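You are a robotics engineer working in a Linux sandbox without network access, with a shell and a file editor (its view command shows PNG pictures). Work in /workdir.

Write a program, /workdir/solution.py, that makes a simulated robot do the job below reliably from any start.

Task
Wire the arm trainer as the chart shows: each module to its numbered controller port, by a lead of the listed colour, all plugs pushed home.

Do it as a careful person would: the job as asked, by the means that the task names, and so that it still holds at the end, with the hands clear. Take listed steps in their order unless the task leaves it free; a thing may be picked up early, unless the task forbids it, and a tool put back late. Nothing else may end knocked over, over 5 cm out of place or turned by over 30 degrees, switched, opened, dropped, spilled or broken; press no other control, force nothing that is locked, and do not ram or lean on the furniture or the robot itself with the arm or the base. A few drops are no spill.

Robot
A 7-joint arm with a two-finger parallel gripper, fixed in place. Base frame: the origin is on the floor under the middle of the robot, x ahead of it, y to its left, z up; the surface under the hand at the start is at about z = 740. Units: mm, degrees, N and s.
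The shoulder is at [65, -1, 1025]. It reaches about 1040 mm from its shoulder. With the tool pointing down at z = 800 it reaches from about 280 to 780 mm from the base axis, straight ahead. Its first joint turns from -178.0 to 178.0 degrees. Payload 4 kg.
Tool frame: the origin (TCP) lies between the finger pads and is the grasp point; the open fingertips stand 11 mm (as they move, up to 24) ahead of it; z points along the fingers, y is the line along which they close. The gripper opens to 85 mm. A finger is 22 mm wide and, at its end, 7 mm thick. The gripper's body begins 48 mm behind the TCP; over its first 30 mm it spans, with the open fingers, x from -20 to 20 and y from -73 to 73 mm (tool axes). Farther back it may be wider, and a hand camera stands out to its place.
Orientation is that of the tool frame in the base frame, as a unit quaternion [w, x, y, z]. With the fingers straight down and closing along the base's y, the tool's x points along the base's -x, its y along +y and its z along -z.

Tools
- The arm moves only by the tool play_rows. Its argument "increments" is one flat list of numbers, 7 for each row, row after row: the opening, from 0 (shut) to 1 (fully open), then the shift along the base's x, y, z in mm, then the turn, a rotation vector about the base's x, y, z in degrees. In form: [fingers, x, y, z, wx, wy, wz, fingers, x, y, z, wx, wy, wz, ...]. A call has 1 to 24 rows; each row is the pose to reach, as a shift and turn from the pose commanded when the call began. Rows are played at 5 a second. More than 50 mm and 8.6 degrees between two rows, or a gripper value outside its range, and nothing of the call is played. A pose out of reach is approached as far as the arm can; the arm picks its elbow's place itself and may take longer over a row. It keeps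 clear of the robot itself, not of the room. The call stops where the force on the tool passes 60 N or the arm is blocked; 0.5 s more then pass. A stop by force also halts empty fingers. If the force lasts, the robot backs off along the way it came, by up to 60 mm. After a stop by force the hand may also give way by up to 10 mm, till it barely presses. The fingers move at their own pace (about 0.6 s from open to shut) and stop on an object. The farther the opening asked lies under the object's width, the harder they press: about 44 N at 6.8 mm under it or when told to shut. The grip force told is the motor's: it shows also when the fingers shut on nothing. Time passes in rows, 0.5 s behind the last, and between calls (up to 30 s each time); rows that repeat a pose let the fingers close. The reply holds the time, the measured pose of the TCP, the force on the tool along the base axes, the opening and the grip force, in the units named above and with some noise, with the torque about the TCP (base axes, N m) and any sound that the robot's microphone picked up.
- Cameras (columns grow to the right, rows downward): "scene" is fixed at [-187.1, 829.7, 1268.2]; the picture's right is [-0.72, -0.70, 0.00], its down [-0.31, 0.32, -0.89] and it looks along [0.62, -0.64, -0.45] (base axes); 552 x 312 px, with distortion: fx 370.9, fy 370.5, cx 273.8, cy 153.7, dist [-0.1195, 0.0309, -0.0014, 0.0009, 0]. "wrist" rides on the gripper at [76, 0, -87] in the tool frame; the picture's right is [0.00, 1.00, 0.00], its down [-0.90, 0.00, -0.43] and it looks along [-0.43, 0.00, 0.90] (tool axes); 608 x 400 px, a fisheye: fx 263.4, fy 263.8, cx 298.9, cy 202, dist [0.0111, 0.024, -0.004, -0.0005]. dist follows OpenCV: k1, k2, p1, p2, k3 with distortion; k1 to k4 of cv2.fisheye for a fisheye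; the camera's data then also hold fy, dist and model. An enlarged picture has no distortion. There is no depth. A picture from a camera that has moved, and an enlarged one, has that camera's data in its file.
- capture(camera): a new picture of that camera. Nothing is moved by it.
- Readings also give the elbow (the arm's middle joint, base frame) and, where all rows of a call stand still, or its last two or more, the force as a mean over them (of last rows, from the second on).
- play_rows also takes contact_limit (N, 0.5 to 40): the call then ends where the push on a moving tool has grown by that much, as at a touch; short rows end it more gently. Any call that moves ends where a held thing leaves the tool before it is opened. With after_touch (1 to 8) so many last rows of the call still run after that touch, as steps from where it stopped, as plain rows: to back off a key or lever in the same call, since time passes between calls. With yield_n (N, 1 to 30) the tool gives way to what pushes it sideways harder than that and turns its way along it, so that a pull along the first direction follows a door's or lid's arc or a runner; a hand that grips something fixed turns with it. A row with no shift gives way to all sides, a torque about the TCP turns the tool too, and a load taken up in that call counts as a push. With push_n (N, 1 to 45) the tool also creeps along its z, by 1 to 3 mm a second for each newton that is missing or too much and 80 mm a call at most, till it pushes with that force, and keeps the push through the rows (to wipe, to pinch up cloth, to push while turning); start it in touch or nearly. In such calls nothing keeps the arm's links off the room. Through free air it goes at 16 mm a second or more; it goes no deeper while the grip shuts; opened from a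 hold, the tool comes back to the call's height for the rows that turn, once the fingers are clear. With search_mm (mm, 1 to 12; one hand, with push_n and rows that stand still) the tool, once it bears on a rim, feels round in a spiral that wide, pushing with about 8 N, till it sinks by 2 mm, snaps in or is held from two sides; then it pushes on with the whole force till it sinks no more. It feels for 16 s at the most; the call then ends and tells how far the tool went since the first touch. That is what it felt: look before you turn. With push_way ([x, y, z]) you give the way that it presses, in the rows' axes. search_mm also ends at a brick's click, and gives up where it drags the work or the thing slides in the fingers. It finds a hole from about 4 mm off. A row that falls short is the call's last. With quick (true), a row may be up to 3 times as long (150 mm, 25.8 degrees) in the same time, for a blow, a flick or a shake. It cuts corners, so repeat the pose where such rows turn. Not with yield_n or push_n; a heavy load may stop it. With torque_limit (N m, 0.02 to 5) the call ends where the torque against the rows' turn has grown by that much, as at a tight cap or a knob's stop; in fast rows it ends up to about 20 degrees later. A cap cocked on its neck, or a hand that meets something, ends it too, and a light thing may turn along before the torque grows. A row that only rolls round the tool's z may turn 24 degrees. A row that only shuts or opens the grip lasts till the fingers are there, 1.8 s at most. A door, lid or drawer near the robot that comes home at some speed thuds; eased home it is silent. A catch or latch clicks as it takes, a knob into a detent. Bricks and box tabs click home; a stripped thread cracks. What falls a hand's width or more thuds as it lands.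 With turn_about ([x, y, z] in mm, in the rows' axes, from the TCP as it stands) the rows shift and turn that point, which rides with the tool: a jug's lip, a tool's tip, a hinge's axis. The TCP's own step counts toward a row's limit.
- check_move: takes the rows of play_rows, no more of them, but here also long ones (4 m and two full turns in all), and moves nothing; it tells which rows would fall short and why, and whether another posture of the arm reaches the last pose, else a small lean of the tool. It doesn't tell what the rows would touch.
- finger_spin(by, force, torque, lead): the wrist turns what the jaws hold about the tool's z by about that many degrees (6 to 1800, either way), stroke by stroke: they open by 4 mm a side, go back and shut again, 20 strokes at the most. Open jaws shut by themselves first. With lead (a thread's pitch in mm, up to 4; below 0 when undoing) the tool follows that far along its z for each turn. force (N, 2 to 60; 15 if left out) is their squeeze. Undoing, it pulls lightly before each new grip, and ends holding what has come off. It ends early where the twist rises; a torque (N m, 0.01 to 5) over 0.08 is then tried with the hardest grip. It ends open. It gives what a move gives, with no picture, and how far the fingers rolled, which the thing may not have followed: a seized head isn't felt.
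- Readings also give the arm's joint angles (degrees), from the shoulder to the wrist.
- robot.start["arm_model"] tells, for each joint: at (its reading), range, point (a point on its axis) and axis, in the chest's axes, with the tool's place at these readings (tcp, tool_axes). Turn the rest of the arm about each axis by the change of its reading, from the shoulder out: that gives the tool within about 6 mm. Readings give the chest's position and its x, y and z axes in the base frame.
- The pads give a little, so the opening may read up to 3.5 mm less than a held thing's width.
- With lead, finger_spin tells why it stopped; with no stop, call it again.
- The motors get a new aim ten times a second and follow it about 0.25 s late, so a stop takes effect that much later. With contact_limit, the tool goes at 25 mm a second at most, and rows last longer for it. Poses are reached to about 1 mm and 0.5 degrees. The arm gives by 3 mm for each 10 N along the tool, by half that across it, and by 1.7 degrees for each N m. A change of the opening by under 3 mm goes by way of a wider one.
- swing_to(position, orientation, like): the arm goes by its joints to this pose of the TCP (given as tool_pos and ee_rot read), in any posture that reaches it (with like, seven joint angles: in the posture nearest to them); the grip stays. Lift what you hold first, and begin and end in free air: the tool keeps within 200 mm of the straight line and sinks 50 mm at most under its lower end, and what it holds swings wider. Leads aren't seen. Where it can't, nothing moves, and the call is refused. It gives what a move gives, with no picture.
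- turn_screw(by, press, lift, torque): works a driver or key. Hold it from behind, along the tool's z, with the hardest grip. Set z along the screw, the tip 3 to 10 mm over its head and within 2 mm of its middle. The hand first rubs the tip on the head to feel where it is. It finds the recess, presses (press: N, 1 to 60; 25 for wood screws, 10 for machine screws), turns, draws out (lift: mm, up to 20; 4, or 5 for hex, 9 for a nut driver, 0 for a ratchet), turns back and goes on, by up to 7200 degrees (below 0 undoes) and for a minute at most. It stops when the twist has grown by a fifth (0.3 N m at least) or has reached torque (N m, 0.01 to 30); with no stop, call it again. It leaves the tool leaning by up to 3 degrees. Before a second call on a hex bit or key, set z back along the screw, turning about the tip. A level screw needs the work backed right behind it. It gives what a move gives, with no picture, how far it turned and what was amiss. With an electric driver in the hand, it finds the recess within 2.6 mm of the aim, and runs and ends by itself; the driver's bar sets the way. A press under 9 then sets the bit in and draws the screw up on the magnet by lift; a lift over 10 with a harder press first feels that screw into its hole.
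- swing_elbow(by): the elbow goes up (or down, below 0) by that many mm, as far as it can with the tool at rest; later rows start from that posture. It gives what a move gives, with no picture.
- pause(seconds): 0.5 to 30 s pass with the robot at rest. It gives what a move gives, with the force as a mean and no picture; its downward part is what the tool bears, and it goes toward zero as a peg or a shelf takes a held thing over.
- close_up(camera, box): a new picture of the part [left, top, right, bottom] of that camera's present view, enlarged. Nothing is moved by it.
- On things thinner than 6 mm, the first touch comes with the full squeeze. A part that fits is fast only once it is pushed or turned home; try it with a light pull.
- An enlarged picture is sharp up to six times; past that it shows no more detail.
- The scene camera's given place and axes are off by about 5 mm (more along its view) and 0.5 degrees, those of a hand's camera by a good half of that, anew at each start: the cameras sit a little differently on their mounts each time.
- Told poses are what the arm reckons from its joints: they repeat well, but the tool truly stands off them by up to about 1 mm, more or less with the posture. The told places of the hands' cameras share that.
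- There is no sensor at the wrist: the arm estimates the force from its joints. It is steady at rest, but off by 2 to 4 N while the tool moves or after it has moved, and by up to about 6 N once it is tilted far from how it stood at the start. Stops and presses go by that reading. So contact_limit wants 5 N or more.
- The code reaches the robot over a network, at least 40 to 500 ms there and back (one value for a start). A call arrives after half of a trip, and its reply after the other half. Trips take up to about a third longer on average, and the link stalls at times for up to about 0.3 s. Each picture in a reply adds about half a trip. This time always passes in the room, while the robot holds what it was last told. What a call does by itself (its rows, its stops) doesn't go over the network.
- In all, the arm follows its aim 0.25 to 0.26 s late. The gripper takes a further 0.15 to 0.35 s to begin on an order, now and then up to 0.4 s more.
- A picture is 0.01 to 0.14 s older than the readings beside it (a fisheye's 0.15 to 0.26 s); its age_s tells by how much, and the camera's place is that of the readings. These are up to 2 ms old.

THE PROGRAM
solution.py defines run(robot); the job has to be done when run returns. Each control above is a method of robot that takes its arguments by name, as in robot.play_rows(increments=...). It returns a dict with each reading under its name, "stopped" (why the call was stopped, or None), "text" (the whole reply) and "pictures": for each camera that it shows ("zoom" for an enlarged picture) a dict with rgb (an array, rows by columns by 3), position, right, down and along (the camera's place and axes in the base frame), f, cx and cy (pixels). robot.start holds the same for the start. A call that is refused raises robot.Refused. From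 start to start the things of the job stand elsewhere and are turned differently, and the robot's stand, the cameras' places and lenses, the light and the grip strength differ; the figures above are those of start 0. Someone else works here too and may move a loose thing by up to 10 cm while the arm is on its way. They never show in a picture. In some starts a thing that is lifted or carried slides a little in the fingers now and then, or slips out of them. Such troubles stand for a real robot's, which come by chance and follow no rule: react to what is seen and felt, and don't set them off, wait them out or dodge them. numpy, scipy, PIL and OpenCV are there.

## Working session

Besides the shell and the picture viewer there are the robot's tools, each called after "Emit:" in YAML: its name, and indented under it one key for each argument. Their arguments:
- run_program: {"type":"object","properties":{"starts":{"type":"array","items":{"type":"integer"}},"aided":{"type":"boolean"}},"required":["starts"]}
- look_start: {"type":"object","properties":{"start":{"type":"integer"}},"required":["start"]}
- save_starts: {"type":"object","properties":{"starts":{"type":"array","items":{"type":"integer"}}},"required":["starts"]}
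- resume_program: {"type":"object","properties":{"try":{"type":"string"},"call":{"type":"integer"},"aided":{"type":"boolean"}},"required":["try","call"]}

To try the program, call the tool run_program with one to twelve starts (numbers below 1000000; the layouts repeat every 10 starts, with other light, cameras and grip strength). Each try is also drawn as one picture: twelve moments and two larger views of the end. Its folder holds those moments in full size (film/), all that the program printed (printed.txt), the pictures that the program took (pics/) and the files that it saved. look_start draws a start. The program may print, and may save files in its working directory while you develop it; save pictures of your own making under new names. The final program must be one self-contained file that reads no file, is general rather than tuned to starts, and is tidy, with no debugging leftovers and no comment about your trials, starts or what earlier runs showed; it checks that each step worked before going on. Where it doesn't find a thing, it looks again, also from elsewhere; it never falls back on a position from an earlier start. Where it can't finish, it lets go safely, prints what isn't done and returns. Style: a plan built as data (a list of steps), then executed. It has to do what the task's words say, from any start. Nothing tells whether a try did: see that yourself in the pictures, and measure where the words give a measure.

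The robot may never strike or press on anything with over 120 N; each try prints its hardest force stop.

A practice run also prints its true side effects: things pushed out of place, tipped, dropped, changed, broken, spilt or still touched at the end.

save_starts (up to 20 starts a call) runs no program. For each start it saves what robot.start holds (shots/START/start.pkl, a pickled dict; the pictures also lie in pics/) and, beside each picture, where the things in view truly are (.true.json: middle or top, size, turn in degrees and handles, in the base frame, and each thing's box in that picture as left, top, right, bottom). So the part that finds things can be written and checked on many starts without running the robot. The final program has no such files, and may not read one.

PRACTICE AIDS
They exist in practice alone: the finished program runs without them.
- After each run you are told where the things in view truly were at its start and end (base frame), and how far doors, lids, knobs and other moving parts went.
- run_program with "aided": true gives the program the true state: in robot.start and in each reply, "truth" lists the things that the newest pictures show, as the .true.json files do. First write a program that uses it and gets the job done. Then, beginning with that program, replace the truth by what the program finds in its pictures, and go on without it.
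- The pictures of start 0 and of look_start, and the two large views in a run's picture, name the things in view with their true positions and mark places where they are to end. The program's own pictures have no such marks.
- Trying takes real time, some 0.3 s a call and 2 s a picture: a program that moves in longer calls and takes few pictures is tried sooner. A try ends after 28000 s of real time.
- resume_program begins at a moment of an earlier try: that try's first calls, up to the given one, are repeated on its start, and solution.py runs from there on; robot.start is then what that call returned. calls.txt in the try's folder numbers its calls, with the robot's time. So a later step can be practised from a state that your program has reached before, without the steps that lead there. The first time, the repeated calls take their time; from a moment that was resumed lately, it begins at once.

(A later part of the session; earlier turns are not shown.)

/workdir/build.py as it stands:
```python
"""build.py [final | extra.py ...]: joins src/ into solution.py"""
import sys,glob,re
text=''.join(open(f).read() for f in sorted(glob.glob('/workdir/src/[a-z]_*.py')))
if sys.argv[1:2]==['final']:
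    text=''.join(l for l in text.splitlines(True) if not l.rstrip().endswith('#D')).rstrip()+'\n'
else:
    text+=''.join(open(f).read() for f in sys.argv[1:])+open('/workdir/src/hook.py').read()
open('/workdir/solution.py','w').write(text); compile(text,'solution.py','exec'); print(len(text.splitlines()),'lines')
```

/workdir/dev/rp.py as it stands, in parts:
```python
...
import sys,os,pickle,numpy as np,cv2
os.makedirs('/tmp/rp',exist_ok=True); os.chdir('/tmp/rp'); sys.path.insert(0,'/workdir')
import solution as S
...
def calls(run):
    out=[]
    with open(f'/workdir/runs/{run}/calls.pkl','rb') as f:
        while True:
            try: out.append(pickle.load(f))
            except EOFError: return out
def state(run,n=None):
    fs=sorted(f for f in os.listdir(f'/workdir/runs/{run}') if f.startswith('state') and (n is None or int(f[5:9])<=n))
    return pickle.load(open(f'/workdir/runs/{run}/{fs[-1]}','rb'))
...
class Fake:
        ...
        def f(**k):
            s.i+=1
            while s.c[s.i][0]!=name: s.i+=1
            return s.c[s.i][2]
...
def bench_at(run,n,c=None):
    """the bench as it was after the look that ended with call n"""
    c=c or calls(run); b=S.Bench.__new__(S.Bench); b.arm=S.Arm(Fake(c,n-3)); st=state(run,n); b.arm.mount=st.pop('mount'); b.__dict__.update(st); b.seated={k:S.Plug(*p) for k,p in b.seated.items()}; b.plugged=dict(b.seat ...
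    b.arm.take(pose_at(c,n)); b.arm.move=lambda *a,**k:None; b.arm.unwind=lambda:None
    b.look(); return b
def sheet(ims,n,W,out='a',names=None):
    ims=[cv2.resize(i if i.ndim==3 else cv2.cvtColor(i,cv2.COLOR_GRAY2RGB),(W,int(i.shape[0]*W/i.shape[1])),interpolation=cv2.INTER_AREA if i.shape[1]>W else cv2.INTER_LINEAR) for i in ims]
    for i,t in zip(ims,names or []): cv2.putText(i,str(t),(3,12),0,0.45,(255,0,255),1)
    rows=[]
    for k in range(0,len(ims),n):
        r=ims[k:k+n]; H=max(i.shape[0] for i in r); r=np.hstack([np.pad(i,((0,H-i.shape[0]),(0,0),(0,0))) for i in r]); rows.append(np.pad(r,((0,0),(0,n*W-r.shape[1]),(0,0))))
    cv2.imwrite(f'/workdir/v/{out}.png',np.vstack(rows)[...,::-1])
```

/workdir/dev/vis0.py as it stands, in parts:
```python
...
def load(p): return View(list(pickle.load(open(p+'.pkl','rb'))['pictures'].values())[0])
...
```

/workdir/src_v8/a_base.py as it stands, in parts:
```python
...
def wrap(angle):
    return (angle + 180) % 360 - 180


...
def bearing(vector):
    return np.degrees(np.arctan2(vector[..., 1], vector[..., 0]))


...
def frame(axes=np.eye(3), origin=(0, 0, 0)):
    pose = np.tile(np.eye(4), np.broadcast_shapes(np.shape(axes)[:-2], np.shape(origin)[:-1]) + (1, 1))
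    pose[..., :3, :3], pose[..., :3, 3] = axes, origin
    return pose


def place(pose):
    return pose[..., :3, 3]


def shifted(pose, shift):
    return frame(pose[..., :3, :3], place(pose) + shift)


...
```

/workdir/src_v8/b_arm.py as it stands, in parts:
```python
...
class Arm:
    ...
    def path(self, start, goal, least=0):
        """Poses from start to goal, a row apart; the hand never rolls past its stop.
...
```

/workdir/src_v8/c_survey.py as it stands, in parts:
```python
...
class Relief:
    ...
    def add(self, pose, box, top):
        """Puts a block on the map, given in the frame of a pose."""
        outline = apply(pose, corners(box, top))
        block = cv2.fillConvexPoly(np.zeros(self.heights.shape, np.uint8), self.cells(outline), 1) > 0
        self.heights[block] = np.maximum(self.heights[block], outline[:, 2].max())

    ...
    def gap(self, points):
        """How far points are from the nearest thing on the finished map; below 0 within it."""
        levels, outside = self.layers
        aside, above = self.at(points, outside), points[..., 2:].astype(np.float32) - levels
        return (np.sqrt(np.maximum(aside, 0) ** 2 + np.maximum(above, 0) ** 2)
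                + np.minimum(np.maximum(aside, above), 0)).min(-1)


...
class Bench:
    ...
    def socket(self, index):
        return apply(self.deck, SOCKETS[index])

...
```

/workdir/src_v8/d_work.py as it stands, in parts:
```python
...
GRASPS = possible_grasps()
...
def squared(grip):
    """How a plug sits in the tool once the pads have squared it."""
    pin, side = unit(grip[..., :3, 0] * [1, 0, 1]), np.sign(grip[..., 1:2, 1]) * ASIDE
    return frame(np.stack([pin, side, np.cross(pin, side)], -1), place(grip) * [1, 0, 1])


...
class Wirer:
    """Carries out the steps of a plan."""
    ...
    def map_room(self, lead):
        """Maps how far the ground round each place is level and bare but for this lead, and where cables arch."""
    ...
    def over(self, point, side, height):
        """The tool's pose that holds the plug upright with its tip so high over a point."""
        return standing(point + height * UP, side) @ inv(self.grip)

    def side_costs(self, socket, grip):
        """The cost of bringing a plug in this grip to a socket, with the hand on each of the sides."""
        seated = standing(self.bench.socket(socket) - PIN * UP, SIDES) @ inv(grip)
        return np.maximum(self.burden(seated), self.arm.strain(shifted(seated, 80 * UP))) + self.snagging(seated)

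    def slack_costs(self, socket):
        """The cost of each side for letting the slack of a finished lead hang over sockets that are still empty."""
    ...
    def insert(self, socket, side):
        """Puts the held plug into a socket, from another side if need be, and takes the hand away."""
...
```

View /workdir/v/a.png

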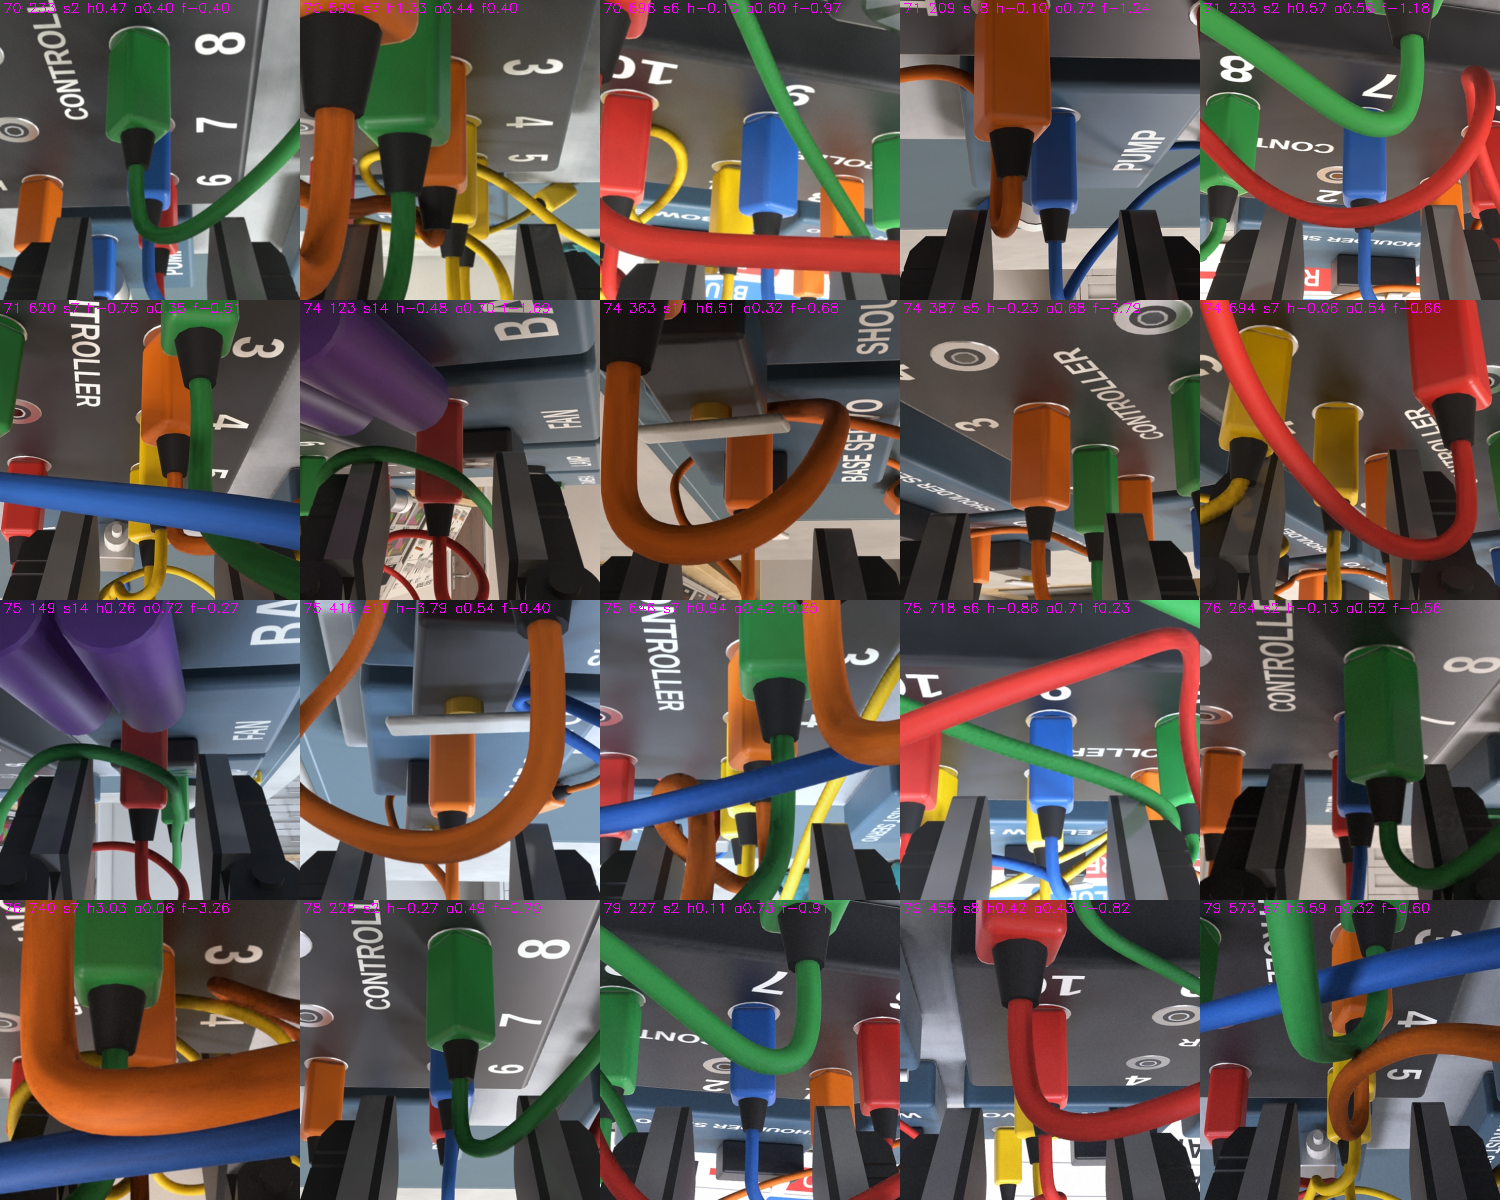

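```bash
cd /workdir/dev; cat > p76.py <<'E'
import sys; sys.path.insert(0,'/workdir/dev')
from rp import *
run='025_start76'; c=calls(run); ims=[];names=[]
for n in (666,757):
    im=cv2.imread(f'/workdir/runs/{run}/top{n:04d}.jpg')[...,::-1]; h,w=im.shape[:2]
    ims.append(np.ascontiguousarray(im[int(.08*h):int(.72*h),int(.42*w):int(.78*w)])); names.append(n)
for n in (677,695,701,709,715,726):
    ims.append(list(c[n][2]['pictures'].values())[0]['rgb']); names.append(n)
sheet(ims,4,400,names=names)
E
python p76.py
```

```text
(no output)
```

View /workdir/v/a.png

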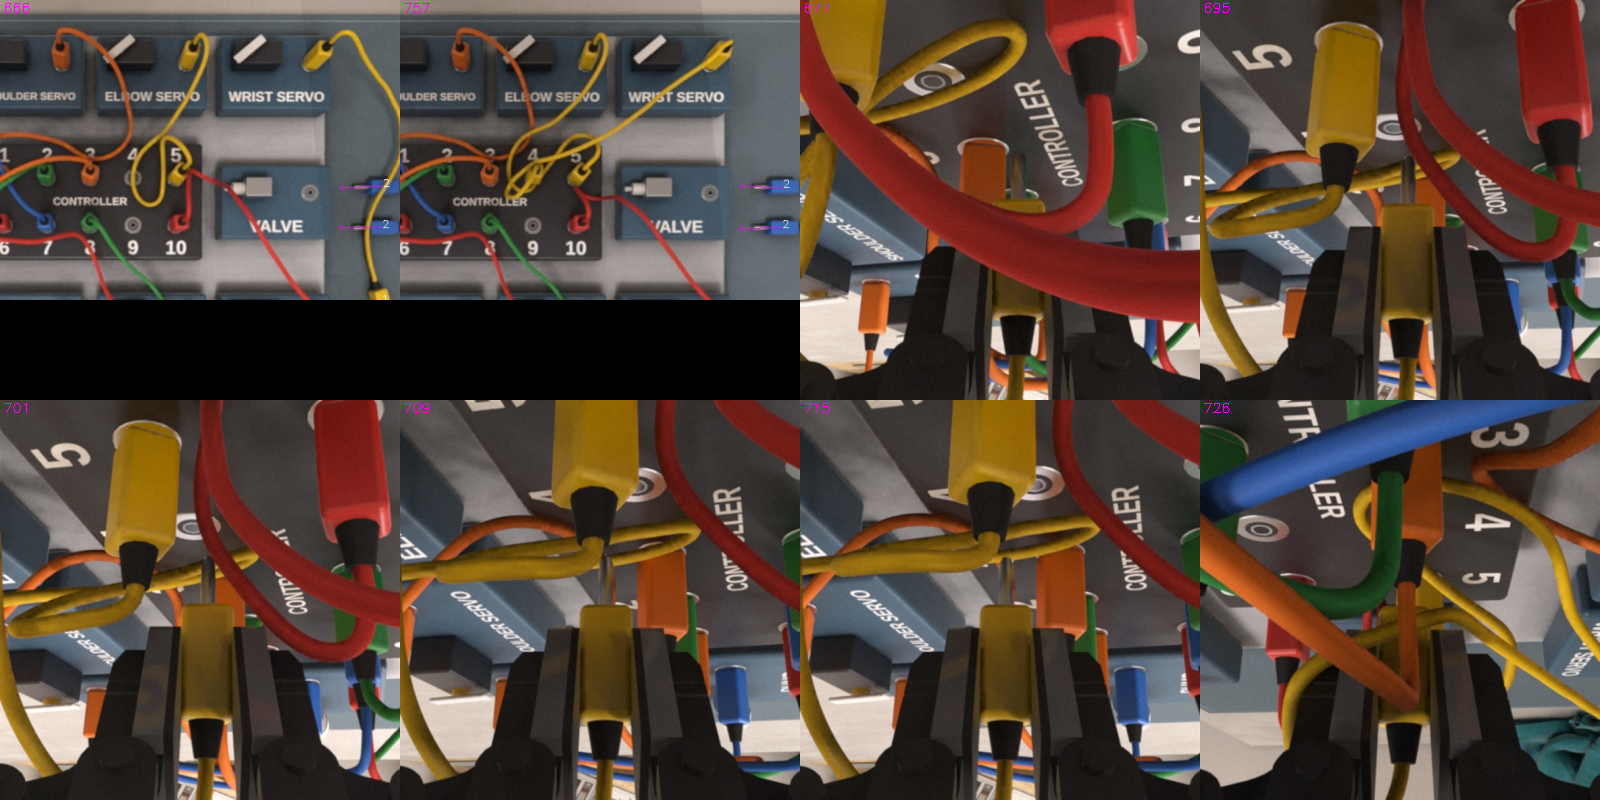

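```bash
cd /workdir/dev; cat > p5b.py <<'E'
import sys; sys.path.insert(0,'/workdir/dev')
from rp import *
import re
ims=[];names=[]
for row in (4,9):
  for s in (70,71,72,74,75,76,78,79):
    run=f'025_start{s}'
    n=[int(m[1]) for l in open(f'/workdir/runs/{run}/log.txt') if (m:=re.match(rf'\[(\d+)\] STEP row {row} ',l))][0]
    im=cv2.imread(f'/workdir/runs/{run}/top{n:04d}.jpg')[...,::-1]; h,w=im.shape[:2]
    ims.append(np.ascontiguousarray(im[int(.03*h):int(.66*h),int(.44*w):int(.76*w)])); names.append(f'{s} before {row}')
sheet(ims,4,380,names=names)
E
python p5b.py
```

```text
(no output)
```

View /workdir/v/a.png

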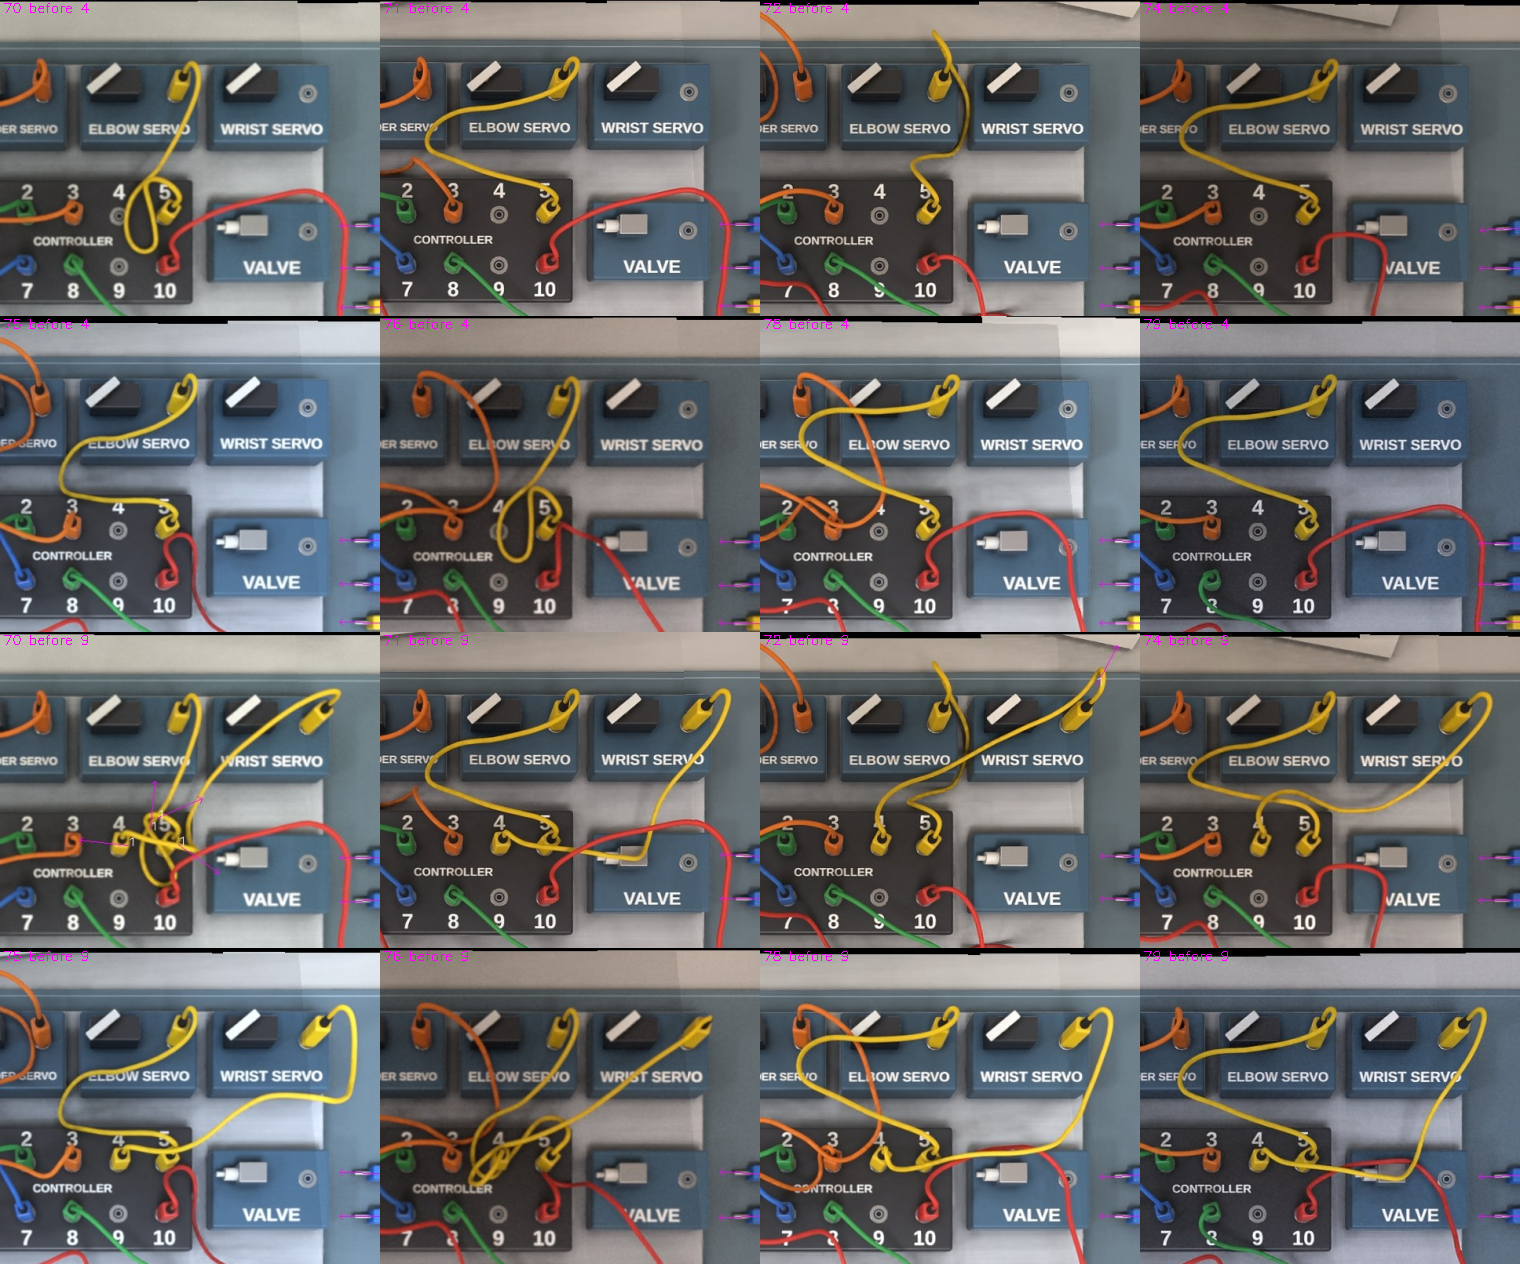

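```bash
cd /workdir; cp solution.py dev/v8build.py; cat dev/sides2.py | head -40; cat > solution.py <<'E'
def run(robot):
    print(robot.start["tool_pos"], robot.start["opening"], robot.start["t"])
    r = robot.play_rows(increments=[0.0] * 14)
    print("shut", r["t"], r["tool_pos"], r["opening"], r["finger_force"], r["stopped"])
E
```

```text
import sys; sys.path.insert(0,'/workdir/dev')
from rp import *
import re,glob
pairs=[(1,13),(3,10),(5,11),(7,17),(9,15),(0,14),(2,18),(4,12),(6,19),(8,16)]
mate={**dict(pairs),**{b:a for a,b in pairs}}
out={}
for d in sorted(glob.glob('/workdir/runs/024*')):
    run=os.path.basename(d); L=open(d+'/log.txt').read(); c=calls(run); done=set()
    for m in re.finditer(r'\[(\d+)\] insert (\d+) .* side (\S+)',L):
        n,sock=int(m[1]),int(m[2]); st=state(run,n)
        if mate[sock] not in st['seated'] or sock in done: continue
        done.add(sock)
        k=max(int(f[5:9]) for f in os.listdir(d) if f.startswith('state') and int(f[5:9])<=n)
        b=bench_at(run,k,c)
        if mate[sock] not in b.seated: continue
        w=S.Wirer(b.arm,b,[]); w.map_room([]); 
        h=[x for x in re.finditer(r'\[(\d+)\] held tip \[(.*)\] angle (\S+)',L) if int(x[1])<=n][-1]
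        tip=np.array(eval(h[2])); a=np.radians(float(h[3])); g=S.squared(inv(S.GRASPS.tool[7])); 
        pin=np.array([np.sin(a),0,np.cos(a)]); side=g[:3,1]; w.grip=S.frame(np.stack([pin,side,np.cross(pin,side)],-1),tip*[1,0,1]-27*pin)
        out.setdefault(sock,[]).append((run[-2:],b,w,float(m[3]),round(float(S.wrap(S.bearing((b.deck@b.seated[mate[sock]].pose)[:3,2])-S.bearing(b.deck[:3,0]))))))
        rel=S.wrap(S.SIDES-S.bearing(b.deck[:3,0])); hole=b.socket(sock)
        astray=abs(S.wrap(S.SIDES-S.bearing(hole-b.socket(mate[sock]))))
        base=w.side_costs(sock,w.grip)+(astray/30)**2+0.5*np.clip(astray-100,0,40)
        w.anchor=mate[sock]; lc=w.slack_costs(sock)
        tools=w.over(hole,S.SIDES,-S.PIN); eye=S.place(S.shifted(tools,-45*tools[:,:3,2])@b.arm.camera_in_tool)
        line=hole+8*S.UP+(eye-hole-8*S.UP)[:,None]*np.linspace(0.15,0.8,20)[:,None]
        hid=b.solid.gap(line).min(1)
        out[sock][-1]=(run[-2:],float(m[3]),out[sock][-1][-1],rel,base,lc,hid)
pickle.dump(out,open('/tmp/rp/sides.pkl','wb'))
```

```bash
cd /workdir/dev; mkdir -p /tmp/v8; cp v8build.py /tmp/v8/solution.py; sed "s#sys.path.insert(0,'/workdir')#sys.path.insert(0,'/tmp/v8')#" rp.py > rp8.py; cat > sides5.py <<'E'
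import sys; sys.path.insert(0,'/workdir/dev')
from rp8 import *
import re,glob
pairs=[(1,13),(3,10),(5,11),(7,17),(9,15),(0,14),(2,18),(4,12),(6,19),(8,16)]
mate={**dict(pairs),**{b:a for a,b in pairs}}
out={}
for d in sorted(glob.glob('/workdir/runs/025*')):
    run=os.path.basename(d); L=open(d+'/log.txt').read(); c=calls(run); done=set()
    for m in re.finditer(r'\[(\d+)\] insert (\d+) .* side (\S+)',L):
      try:
        n,sock=int(m[1]),int(m[2]); st=state(run,n)
        if mate[sock] not in st['seated'] or sock in done: continue
        done.add(sock)
        k=max(int(f[5:9]) for f in os.listdir(d) if f.startswith('state') and int(f[5:9])<=n)
        b=bench_at(run,k,c)
        if mate[sock] not in b.seated: continue
        w=S.Wirer(b.arm,b,[]); w.map_room([]); 
        h=[x for x in re.finditer(r'\[(\d+)\] held tip \[(.*)\] angle (\S+)',L) if int(x[1])<=n][-1]
        tip=np.array(eval(h[2])); a=np.radians(float(h[3])); g=S.squared(inv(S.GRASPS.tool[7])); 
        pin=np.array([np.sin(a),0,np.cos(a)]); side=g[:3,1]; w.grip=S.frame(np.stack([pin,side,np.cross(pin,side)],-1),tip*[1,0,1]-27*pin)
        ms=round(float(S.wrap(S.bearing((b.deck@b.seated[mate[sock]].pose)[:3,2])-S.bearing(b.deck[:3,0]))))
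        rel=S.wrap(S.SIDES-S.bearing(b.deck[:3,0])); hole=b.socket(sock)
        astray=abs(S.wrap(S.SIDES-S.bearing(hole-b.socket(mate[sock]))))
        base=w.side_costs(sock,w.grip)
        w.anchor=mate[sock]; lc=w.slack_costs(sock)
        tools=w.over(hole,S.SIDES,-S.PIN); eye=S.place(S.shifted(tools,-45*tools[:,:3,2])@b.arm.camera_in_tool)
        line=hole+8*S.UP+(eye-hole-8*S.UP)[:,None]*np.linspace(0.15,0.8,20)[:,None]
        hid=b.solid.gap(line).min(1)
        out.setdefault(sock,[]).append((run[-2:],float(m[3]),ms,rel,base,lc,hid,astray,norm(hole-b.socket(mate[sock]))))
      except Exception as e: print(run,n,repr(e))
pickle.dump(out,open('/tmp/rp/sides5.pkl','wb')); print('done')
E
nohup python sides5.py > /tmp/sides5.log 2>&1 &
```

```text
(no output)
```

Emit:
resume_program:
  try: "025_start77"
  call: 189

```text
start 77: the program ran to its end; ended at 398 s after 1 calls; force stops 1, the hardest at 326 N; side effects: none; picture: runs/026_start77/film.png
truly, at the start (base frame, mm): orange lead middle [403.0, 499.0, 753.0]; orange plug middle [457.0, 419.0, 756.0], turned -38.0 degrees; orange plug middle [484.0, 446.0, 756.0], turned -48.0 degrees; orange lead middle [976.0, 37.0, 753.0]; orange plug middle [896.0, 90.0, 756.0], turned -41.0 degrees; orange plug middle [923.0, 117.0, 756.0], turned -46.0 degrees; yellow lead middle [252.0, 345.0, 753.0]; yellow plug middle [306.0, 265.0, 756.0], turned -38.0 degrees; yellow plug middle [333.0, 292.0, 756.0], turned -48.0 degrees; yellow lead middle [825.0, -117.0, 753.0]; yellow plug middle [771.0, -37.0, 756.0], turned -46.0 degrees; blue lead middle [453.0, 550.0, 753.0]; blue plug middle [508.0, 471.0, 756.0], turned -37.0 degrees; blue plug middle [534.0, 498.0, 756.0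], turned -46.0 degrees; blue lead middle [876.0, -65.0, 753.0]; blue plug middle [795.0, -13.0, 756.0], turned -40.0 degrees
truly, at the end (base frame, mm): orange lead middle [655.0, 250.0, 810.0]; orange plug middle [686.0, 295.0, 790.0], turned 130.0 degrees; orange plug middle [579.0, 258.0, 791.0], turned -60.0 degrees; orange lead middle [980.0, 36.0, 753.0]; yellow lead middle [257.0, 345.0, 753.0]; yellow plug middle [311.0, 264.0, 756.0], turned -40.0 degrees; yellow plug middle [335.0, 290.0, 756.0], turned -50.0 degrees; yellow lead middle [828.0, -118.0, 753.0]; yellow plug middle [748.0, -66.0, 756.0], turned -36.0 degrees; yellow plug middle [774.0, -39.0, 756.0], turned -46.0 degrees; blue lead middle [451.0, 516.0, 753.0]; blue plug middle [485.0, 406.0, 756.0], turned 31.0 degrees; blue plug middle [563.0, 547.0, 747.0], turned 4.0 degrees; blue lead middle [879.0, -67.0, 753.0]; green lead middle [569.0, 104.0, 809.0]; green plug middle [603.0, 174.0, 790.0], turned 1.0 degrees
[491.4, 482.7, 774.3] 29.5 396.9
shut 398.2 [373.6, 385.0, 915.6] 0.0 0.1 stopped in row 1: the force on the tool passed its limit at 326 N (the readings are from after the stop); the commanded pose is now the measured one
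```

```bash
cd /workdir; cat > dev/var.sh <<'E'
cat > /workdir/solution.py <<F
def run(robot):
    def rows(o, *s, n=2):
        r = robot.play_rows(increments=[o / 85.2, *(list(s) + [0.0] * 6)[:6]] * n)
        print(o, s, r["t"], r["tool_pos"], r["opening"], r["finger_force"], r["stopped"])
        return r
    $1
F
E
sh dev/var.sh 'robot.pause(seconds=0.7); rows(0)'; cat solution.py | tail -2
```

```text
        return r
    robot.pause(seconds=0.7); rows(0)
```

Emit:
resume_program:
  try: "025_start77"
  call: 189

```text
start 77: the program ran to its end; ended at 400 s after 2 calls; force stops 0; side effects: wr blue0 lead a is still touched; picture: runs/027_start77/film.png
truly, at the start (base frame, mm): orange lead middle [403.0, 499.0, 753.0]; orange plug middle [457.0, 419.0, 756.0], turned -38.0 degrees; orange plug middle [484.0, 446.0, 756.0], turned -48.0 degrees; orange lead middle [976.0, 37.0, 753.0]; orange plug middle [896.0, 90.0, 756.0], turned -41.0 degrees; orange plug middle [923.0, 117.0, 756.0], turned -46.0 degrees; yellow lead middle [252.0, 345.0, 753.0]; yellow plug middle [306.0, 265.0, 756.0], turned -38.0 degrees; yellow plug middle [333.0, 292.0, 756.0], turned -48.0 degrees; yellow lead middle [825.0, -117.0, 753.0]; yellow plug middle [771.0, -37.0, 756.0], turned -46.0 degrees; blue lead middle [453.0, 550.0, 753.0]; blue plug middle [508.0, 471.0, 756.0], turned -37.0 degrees; blue plug middle [534.0, 498.0, 756.0], turned -46.0 degrees; blue lead middle [876.0, -65.0, 753.0]; blue plug middle [795.0, -13.0, 756.0], turned -40.0 degrees
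truly, at the end (base frame, mm): orange lead middle [655.0, 256.0, 810.0]; orange plug middle [683.0, 296.0, 790.0], turned 130.0 degrees; orange plug middle [575.0, 259.0, 791.0], turned -60.0 degrees; orange lead middle [976.0, 37.0, 753.0]; orange plug middle [923.0, 117.0, 756.0], turned 15.0 degrees; yellow lead middle [252.0, 345.0, 753.0]; yellow plug middle [306.0, 265.0, 756.0], turned -97.0 degrees; yellow plug middle [333.0, 292.0, 756.0], turned -102.0 degrees; yellow lead middle [825.0, -117.0, 753.0]; yellow plug middle [745.0, -65.0, 756.0], turned -41.0 degrees; blue lead middle [452.0, 547.0, 753.0]; blue plug middle [510.0, 471.0, 756.0], turned 71.0 degrees; blue plug middle [534.0, 498.0, 756.0], turned -38.0 degrees; blue lead middle [876.0, -65.0, 753.0]; green lead middle [566.0, 106.0, 809.0]; green plug middle [600.0, 176.0, 790.0], turned 1.0 degrees
0 () 399.8 [491.2, 482.9, 774.4] 12.0 44.8 None
```

```bash
cd /workdir; sh dev/var.sh 'rows(11); rows(0)'; cat /tmp/sides5.log
```

```text
done
```

Emit:
resume_program:
  try: "025_start77"
  call: 189

```text
start 77: the program ran to its end; ended at 400 s after 2 calls; force stops 0; side effects: wr blue0 lead a is still touched; picture: runs/028_start77/film.png
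truly, at the start (base frame, mm): orange lead middle [403.0, 499.0, 753.0]; orange plug middle [457.0, 419.0, 756.0], turned -38.0 degrees; orange plug middle [484.0, 446.0, 756.0], turned -48.0 degrees; orange lead middle [976.0, 37.0, 753.0]; orange plug middle [896.0, 90.0, 756.0], turned -41.0 degrees; orange plug middle [923.0, 117.0, 756.0], turned -46.0 degrees; yellow lead middle [252.0, 345.0, 753.0]; yellow plug middle [306.0, 265.0, 756.0], turned -38.0 degrees; yellow plug middle [333.0, 292.0, 756.0], turned -48.0 degrees; yellow lead middle [825.0, -117.0, 753.0]; yellow plug middle [771.0, -37.0, 756.0], turned -46.0 degrees; blue lead middle [453.0, 550.0, 753.0]; blue plug middle [508.0, 471.0, 756.0], turned -37.0 degrees; blue plug middle [534.0, 498.0, 756.0], turned -46.0 degrees; blue lead middle [876.0, -65.0, 753.0]; blue plug middle [795.0, -13.0, 756.0], turned -40.0 degrees
truly, at the end (base frame, mm): orange lead middle [655.0, 256.0, 810.0]; orange plug middle [683.0, 296.0, 790.0], turned 130.0 degrees; orange plug middle [575.0, 259.0, 791.0], turned -60.0 degrees; orange lead middle [976.0, 37.0, 753.0]; orange plug middle [923.0, 117.0, 756.0], turned 30.0 degrees; yellow lead middle [252.0, 345.0, 753.0]; yellow plug middle [306.0, 265.0, 756.0], turned -121.0 degrees; yellow plug middle [333.0, 292.0, 756.0], turned -122.0 degrees; yellow lead middle [825.0, -117.0, 753.0]; yellow plug middle [745.0, -65.0, 756.0], turned -41.0 degrees; blue lead middle [452.0, 547.0, 753.0]; blue plug middle [509.0, 471.0, 756.0], turned 54.0 degrees; blue plug middle [534.0, 498.0, 756.0], turned -41.0 degrees; blue lead middle [876.0, -65.0, 753.0]; green lead middle [566.0, 106.0, 809.0]; green plug middle [600.0, 176.0, 790.0], turned 1.0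 degrees
11 () 398.3 [491.2, 482.7, 774.3] 12.0 3.9 None
0 () 399.7 [491.1, 482.7, 774.3] 12.0 41.1 None
```

```bash
cd /workdir/dev; cat > sides6.py <<'E'
import pickle,numpy as np
np.set_printoptions(precision=1,suppress=True,linewidth=220)
out=pickle.load(open('/tmp/rp/sides5.pkl','rb'))
for run,used,ms,rel,base,lc,hid,astray,L in out[9]:
    k=np.argsort(rel); k=k[(rel[k]>-90)&(rel[k]<-10)]
    print(run,used,ms,'rel',rel[k].round(),'base',base[k],'slack',lc[k])
for s,rows in out.items(): print(s,round(rows[0][-1]),[(round(r[1]),round(r[7][abs(r[3]-r[1]).argmin()])) for r in rows])
E
python sides6.py
```

```text
70 -33.97 176 rel [-84. -74. -64. -54. -44. -34. -24. -14.] base [55.   4.2  4.9  4.9  4.3  0.7  0.7  0.7] slack [ 2.5  1.5  0.9  0.9  1.4  3.1  7.  14. ]
71 -55.33 -175 rel [-85. -75. -65. -55. -45. -35. -25. -15.] base [48.9  0.   0.   0.   0.   0.   0.   0. ] slack [ 2.3  1.4  0.9  0.7  1.   2.1  5.1 10.9]
72 -37.35 -77 rel [-87. -77. -67. -57. -47. -37. -27. -17.] base [51.  26.5  1.3  1.3  1.3  0.   0.  11.7] slack [0.  0.  0.  0.  0.1 0.2 0.5 1.2]
74 -45.14 175 rel [-85. -75. -65. -55. -45. -35. -25. -15.] base [44.8  9.2  2.1  2.1  1.9  0.   0.  14.2] slack [ 2.6  1.6  1.   0.8  1.3  2.9  6.6 13.3]
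75 -65.31 165 rel [-85. -75. -65. -55. -45. -35. -25. -15.] base [49.   3.7  2.7  3.2  3.2  0.5  0.5  0.5] slack [ 1.9  1.1  0.7  0.8  1.5  3.6  8.1 15.6]
76 -35.53 174 rel [-86. -76. -66. -56. -46. -36. -26. -16.] base [  52.1 1135.8 1129.1 1131.7 1131.7    5.3   14.5 2037.7] slack [ 2.7  1.6  1.   0.8  1.3  2.8  6.5 13.1]
78 -56.75 173 rel [-87. -77. -67. -57. -47. -37. -27. -17.] base [45.5  0.9  0.   0.   0.   0.   0.   0. ] slack [ 2.8  1.7  1.   0.8  1.2  2.6  6.  12.4]
79 -56.08 174 rel [-86. -76. -66. -56. -46. -36. -26. -16.] base [49.7  0.3  0.   0.   0.   0.   0.   0. ] slack [ 2.7  1.7  1.   0.8  1.2  2.7  6.3 12.8]
4 90 [(146, 72), (145, 71), (143, 69), (135, 61), (145, 71), (145, 71), (134, 61), (134, 61), (143, 69), (14, 60)]
14 183 [(6, 34), (-5, 23), (-7, 21), (-15, 13), (-15, 13), (-5, 23), (-16, 13), (-15, 13), (-7, 21), (-6, 22)]
13 114 [(176, 113), (175, 111), (173, 109), (175, 111), (165, 101), (175, 111), (164, 101), (175, 111), (173, 110), (174, 110)]
2 101 [(-4, 13), (-75, 59), (-77, 61), (-75, 59), (-75, 58), (-75, 59), (4, 21), (3, 20), (-76, 59)]
3 161 [(6, 47), (5, 48), (-7, 60), (-5, 58), (5, 48), (-6, 58), (3, 50), (4, 49)]
5 169 [(-24, 13), (-25, 12), (-27, 10), (-25, 12), (-15, 22), (-26, 12), (-27, 10), (-16, 21)]
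9 102 [(-34, 61), (-55, 40), (-37, 58), (-45, 50), (-65, 30), (-36, 60), (-57, 38), (-56, 39)]
16 147 [(-44, 8), (-45, 9), (-37, 2), (-35, 1), (-45, 9), (-46, 10), (-37, 1), (-46, 10)]
17 187 [(-54, 87)]
6 160 [(-74, 96), (-75, 94), (-87, 82), (-85, 84), (-85, 84), (-76, 94), (-87, 83), (-76, 93)]
7 187 [(-175, 28), (-27, 120), (-25, 122), (-175, 28), (-16, 131), (143, 70), (-176, 29)]
8 147 [(-85, 131)]
```

```bash
cd /workdir; sh dev/var.sh 'rows(4)'
```

```text
(no output)
```

Emit:
resume_program:
  try: "025_start77"
  call: 189

```text
start 77: the program ran to its end; ended at 398 s after 1 calls; force stops 1, the hardest at 326 N; side effects: none; picture: runs/029_start77/film.png
truly, at the start (base frame, mm): orange lead middle [403.0, 499.0, 753.0]; orange plug middle [457.0, 419.0, 756.0], turned -38.0 degrees; orange plug middle [484.0, 446.0, 756.0], turned -48.0 degrees; orange lead middle [976.0, 37.0, 753.0]; orange plug middle [896.0, 90.0, 756.0], turned -41.0 degrees; orange plug middle [923.0, 117.0, 756.0], turned -46.0 degrees; yellow lead middle [252.0, 345.0, 753.0]; yellow plug middle [306.0, 265.0, 756.0], turned -38.0 degrees; yellow plug middle [333.0, 292.0, 756.0], turned -48.0 degrees; yellow lead middle [825.0, -117.0, 753.0]; yellow plug middle [771.0, -37.0, 756.0], turned -46.0 degrees; blue lead middle [453.0, 550.0, 753.0]; blue plug middle [508.0, 471.0, 756.0], turned -37.0 degrees; blue plug middle [534.0, 498.0, 756.0], turned -46.0 degrees; blue lead middle [876.0, -65.0, 753.0]; blue plug middle [795.0, -13.0, 756.0], turned -40.0 degrees
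truly, at the end (base frame, mm): orange lead middle [655.0, 250.0, 810.0]; orange plug middle [686.0, 295.0, 790.0], turned 130.0 degrees; orange plug middle [579.0, 258.0, 791.0], turned -60.0 degrees; orange lead middle [980.0, 36.0, 753.0]; yellow lead middle [257.0, 345.0, 753.0]; yellow plug middle [311.0, 264.0, 756.0], turned -40.0 degrees; yellow plug middle [335.0, 290.0, 756.0], turned -50.0 degrees; yellow lead middle [828.0, -118.0, 753.0]; yellow plug middle [748.0, -66.0, 756.0], turned -36.0 degrees; yellow plug middle [774.0, -39.0, 756.0], turned -46.0 degrees; blue lead middle [451.0, 516.0, 753.0]; blue plug middle [485.0, 406.0, 756.0], turned 31.0 degrees; blue plug middle [563.0, 547.0, 747.0], turned 4.0 degrees; blue lead middle [879.0, -67.0, 753.0]; green lead middle [569.0, 104.0, 809.0]; green plug middle [603.0, 174.0, 790.0], turned 1.0 degrees
4 () 398.2 [373.6, 385.0, 915.6] 0.0 0.1 stopped in row 1: the force on the tool passed its limit at 326 N (the readings are from after the stop); the commanded pose is now the measured one
```

```bash
cd /workdir; sh dev/var.sh 'rows(0.05)'
```

```text
(no output)
```

Emit:
resume_program:
  try: "025_start77"
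  call: 189

```text
start 77: the program ran to its end; ended at 398 s after 1 calls; force stops 1, the hardest at 326 N; side effects: none; picture: runs/030_start77/film.png
truly, at the start (base frame, mm): orange lead middle [403.0, 499.0, 753.0]; orange plug middle [457.0, 419.0, 756.0], turned -38.0 degrees; orange plug middle [484.0, 446.0, 756.0], turned -48.0 degrees; orange lead middle [976.0, 37.0, 753.0]; orange plug middle [896.0, 90.0, 756.0], turned -41.0 degrees; orange plug middle [923.0, 117.0, 756.0], turned -46.0 degrees; yellow lead middle [252.0, 345.0, 753.0]; yellow plug middle [306.0, 265.0, 756.0], turned -38.0 degrees; yellow plug middle [333.0, 292.0, 756.0], turned -48.0 degrees; yellow lead middle [825.0, -117.0, 753.0]; yellow plug middle [771.0, -37.0, 756.0], turned -46.0 degrees; blue lead middle [453.0, 550.0, 753.0]; blue plug middle [508.0, 471.0, 756.0], turned -37.0 degrees; blue plug middle [534.0, 498.0, 756.0], turned -46.0 degrees; blue lead middle [876.0, -65.0, 753.0]; blue plug middle [795.0, -13.0, 756.0], turned -40.0 degrees
truly, at the end (base frame, mm): orange lead middle [655.0, 250.0, 810.0]; orange plug middle [686.0, 295.0, 790.0], turned 130.0 degrees; orange plug middle [579.0, 258.0, 791.0], turned -60.0 degrees; orange lead middle [980.0, 36.0, 753.0]; yellow lead middle [257.0, 345.0, 753.0]; yellow plug middle [311.0, 264.0, 756.0], turned -40.0 degrees; yellow plug middle [335.0, 290.0, 756.0], turned -50.0 degrees; yellow lead middle [828.0, -118.0, 753.0]; yellow plug middle [748.0, -66.0, 756.0], turned -36.0 degrees; yellow plug middle [774.0, -39.0, 756.0], turned -46.0 degrees; blue lead middle [451.0, 516.0, 753.0]; blue plug middle [485.0, 406.0, 756.0], turned 31.0 degrees; blue plug middle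 [563.0, 547.0, 747.0], turned 4.0 degrees; blue lead middle [879.0, -67.0, 753.0]; green lead middle [569.0, 104.0, 809.0]; green plug middle [603.0, 174.0, 790.0], turned 1.0 degrees
0.05 () 398.2 [373.6, 385.0, 915.6] 0.0 0.1 stopped in row 1: the force on the tool passed its limit at 326 N (the readings are from after the stop); the commanded pose is now the measured one
```

```bash
cd /workdir; sh dev/var.sh 'rows(8)'
```

```text
(no output)
```

Emit:
resume_program:
  try: "025_start77"
  call: 189

```text
start 77: the program ran to its end; ended at 399 s after 1 calls; force stops 1, the hardest at 6426 N; side effects: wr blue0 lead b on the floor; wr panel was pushed out of place; club tee was pushed out of place; picture: runs/031_start77/film.png
truly, at the start (base frame, mm): orange lead middle [403.0, 499.0, 753.0]; orange plug middle [457.0, 419.0, 756.0], turned -38.0 degrees; orange plug middle [484.0, 446.0, 756.0], turned -48.0 degrees; orange lead middle [976.0, 37.0, 753.0]; orange plug middle [896.0, 90.0, 756.0], turned -41.0 degrees; orange plug middle [923.0, 117.0, 756.0], turned -46.0 degrees; yellow lead middle [252.0, 345.0, 753.0]; yellow plug middle [306.0, 265.0, 756.0], turned -38.0 degrees; yellow plug middle [333.0, 292.0, 756.0], turned -48.0 degrees; yellow lead middle [825.0, -117.0, 753.0]; yellow plug middle [771.0, -37.0, 756.0], turned -46.0 degrees; blue lead middle [453.0, 550.0, 753.0]; blue plug middle [508.0, 471.0, 756.0], turned -37.0 degrees; blue plug middle [534.0, 498.0, 756.0], turned -46.0 degrees; blue lead middle [876.0, -65.0, 753.0]; blue plug middle [795.0, -13.0, 756.0], turned -40.0 degrees
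truly, at the end (base frame, mm): orange lead middle [822.0, 92.0, 835.0]; orange plug middle [750.0, 126.0, 760.0], turned 111.0 degrees; orange plug middle [941.0, 112.0, 760.0], turned -52.0 degrees; yellow lead middle [253.0, 345.0, 753.0]; yellow plug middle [308.0, 266.0, 757.0], turned 137.0 degrees; yellow plug middle [334.0, 292.0, 757.0], turned 137.0 degrees; yellow plug middle [753.0, -71.0, 760.0], turned -44.0 degrees; yellow plug middle [775.0, -48.0, 761.0], turned -69.0 degrees; blue lead middle [464.0, 453.0, 758.0]; blue plug middle [528.0, 396.0, 757.0], turned -40.0 degrees; blue plug middle [436.0, 522.0, 6.0], turned -33.0 degrees; blue plug middle [804.0, -31.0, 763.0], turned -104.0 degrees; blue plug middle [849.0, 16.0, 761.0], turned -59.0 degrees; green lead middle [743.0, -88.0, 824.0]; green plug middle [731.0, -101.0, 776.0], turned 162.0 degrees; green plug middle [876.0, 42.0, 762.0], turned -101.0 degrees
8 () 398.6 [-52.0, 622.4, 397.6] 0.0 0.1 stopped in row 1: the force on the tool passed its limit at 6426 N (the readings are from after the stop); the commanded pose is now the measured one
```

```bash
cd /workdir; sh dev/var.sh 'rows(6)'
```

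```text
(no output)
```

Emit:
resume_program:
  try: "025_start77"
  call: 189

```text
start 77: the program ran to its end; ended at 398 s after 1 calls; force stops 1, the hardest at 199 N; side effects: none; picture: runs/032_start77/film.png
truly, at the start (base frame, mm): orange lead middle [403.0, 499.0, 753.0]; orange plug middle [457.0, 419.0, 756.0], turned -38.0 degrees; orange plug middle [484.0, 446.0, 756.0], turned -48.0 degrees; orange lead middle [976.0, 37.0, 753.0]; orange plug middle [896.0, 90.0, 756.0], turned -41.0 degrees; orange plug middle [923.0, 117.0, 756.0], turned -46.0 degrees; yellow lead middle [252.0, 345.0, 753.0]; yellow plug middle [306.0, 265.0, 756.0], turned -38.0 degrees; yellow plug middle [333.0, 292.0, 756.0], turned -48.0 degrees; yellow lead middle [825.0, -117.0, 753.0]; yellow plug middle [771.0, -37.0, 756.0], turned -46.0 degrees; blue lead middle [453.0, 550.0, 753.0]; blue plug middle [508.0, 471.0, 756.0], turned -37.0 degrees; blue plug middle [534.0, 498.0, 756.0], turned -46.0 degrees; blue lead middle [876.0, -65.0, 753.0]; blue plug middle [795.0, -13.0, 756.0], turned -40.0 degrees
truly, at the end (base frame, mm): orange lead middle [655.0, 251.0, 810.0]; orange plug middle [686.0, 295.0, 790.0], turned 134.0 degrees; orange plug middle [578.0, 258.0, 791.0], turned -60.0 degrees; orange plug middle [924.0, 116.0, 756.0], turned -49.0 degrees; yellow lead middle [254.0, 345.0, 753.0]; yellow plug middle [308.0, 264.0, 756.0], turned -30.0 degrees; yellow plug middle [334.0, 291.0, 756.0], turned -43.0 degrees; yellow lead middle [826.0, -118.0, 753.0]; yellow plug middle [746.0, -65.0, 756.0], turned -96.0 degrees; blue lead middle [524.0, 347.0, 768.0]; blue plug middle [483.0, 425.0, 756.0], turned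 -180.0 degrees; blue plug middle [452.0, 397.0, 758.0], turned -110.0 degrees; blue lead middle [877.0, -66.0, 753.0]; green lead middle [569.0, 104.0, 809.0]; green plug middle [603.0, 175.0, 790.0], turned 2.0 degrees; green plug middle [525.0, 131.0, 790.0], turned 129.0 degrees
6 () 398.2 [501.1, 488.6, 833.6] 5.5 0.1 stopped in row 1: the force on the tool passed its limit at 199 N (the readings are from after the stop); the commanded pose is now the measured one
```

```bash
cd /workdir; python build.py; cd dev; cat loops.py; python loops.py 10 9,15 .42,.68,.05,.62 '018*' '020*' '024*'; sed -n 1,40p expF.py
```

```text
1870 lines
import sys,re,glob,os,cv2,numpy as np
# usage: loops.py STEPTITLE GLOB... : top crop at the start of that step, with the sides used so far
ims=[]
row=sys.argv[1]; show=[int(x) for x in sys.argv[2].split(',')]; box=[float(x) for x in sys.argv[3].split(',')]
for g in sys.argv[4:]:
  for d in sorted(glob.glob('/workdir/runs/'+g)):
    sides={};order=[];n=None
    for l in open(d+'/log.txt'):
        m=re.match(r'\[(\d+)\] insert (\d+) .* side (\S+)',l)
        if m: sides[int(m[2])]=round(float(m[3])); order=[k for k in order if k!=int(m[2])]+[int(m[2])]
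        m=re.match(r'\[(\d+)\] STEP row (\d+) ',l)
        if m and m[2]==row: n=int(m[1]); break
    if n is None: continue
    t=cv2.imread(f'{d}/top{n:04d}.jpg'); H,W=t.shape[:2]
    c=t[int(H*box[2]):int(H*box[3]),int(W*box[0]):int(W*box[1])]; c=cv2.resize(c,(380,int(380*c.shape[0]/c.shape[1])))
    cv2.putText(c,os.path.basename(d)[-2:]+' '+' '.join(f'{k}:{sides[k]}' for k in order if k in show),(3,16),0,0.55,(0,255,255),2); ims.append(c)
while len(ims)%5: ims.append(0*ims[0])
cv2.imwrite('/workdir/v/a.png',np.vstack([np.hstack([cv2.resize(i,ims[0].shape[1::-1]) for i in ims[k:k+5]]) for k in range(0,len(ims),5)]))


def run(robot):
    global dbg_grip
    dbg_grip = lambda w: None
    arm = Arm(robot); bench = Bench(arm); bench.look()
    leads = sorted((l for l in find_leads(bench) if l.colour == "orange"), key=lambda l: l.points[0, 0])
    one = Step("row 1 ", "orange", (1, 13), leads[0].ends)
    w = Wirer(arm, bench, [one]); home = w.is_home
    w.is_home = lambda s: home(s) and len(w.rises[s]) > (1 if s == 1 else 3)
    dbg("STEP row 1 "); w.connect(one)
```

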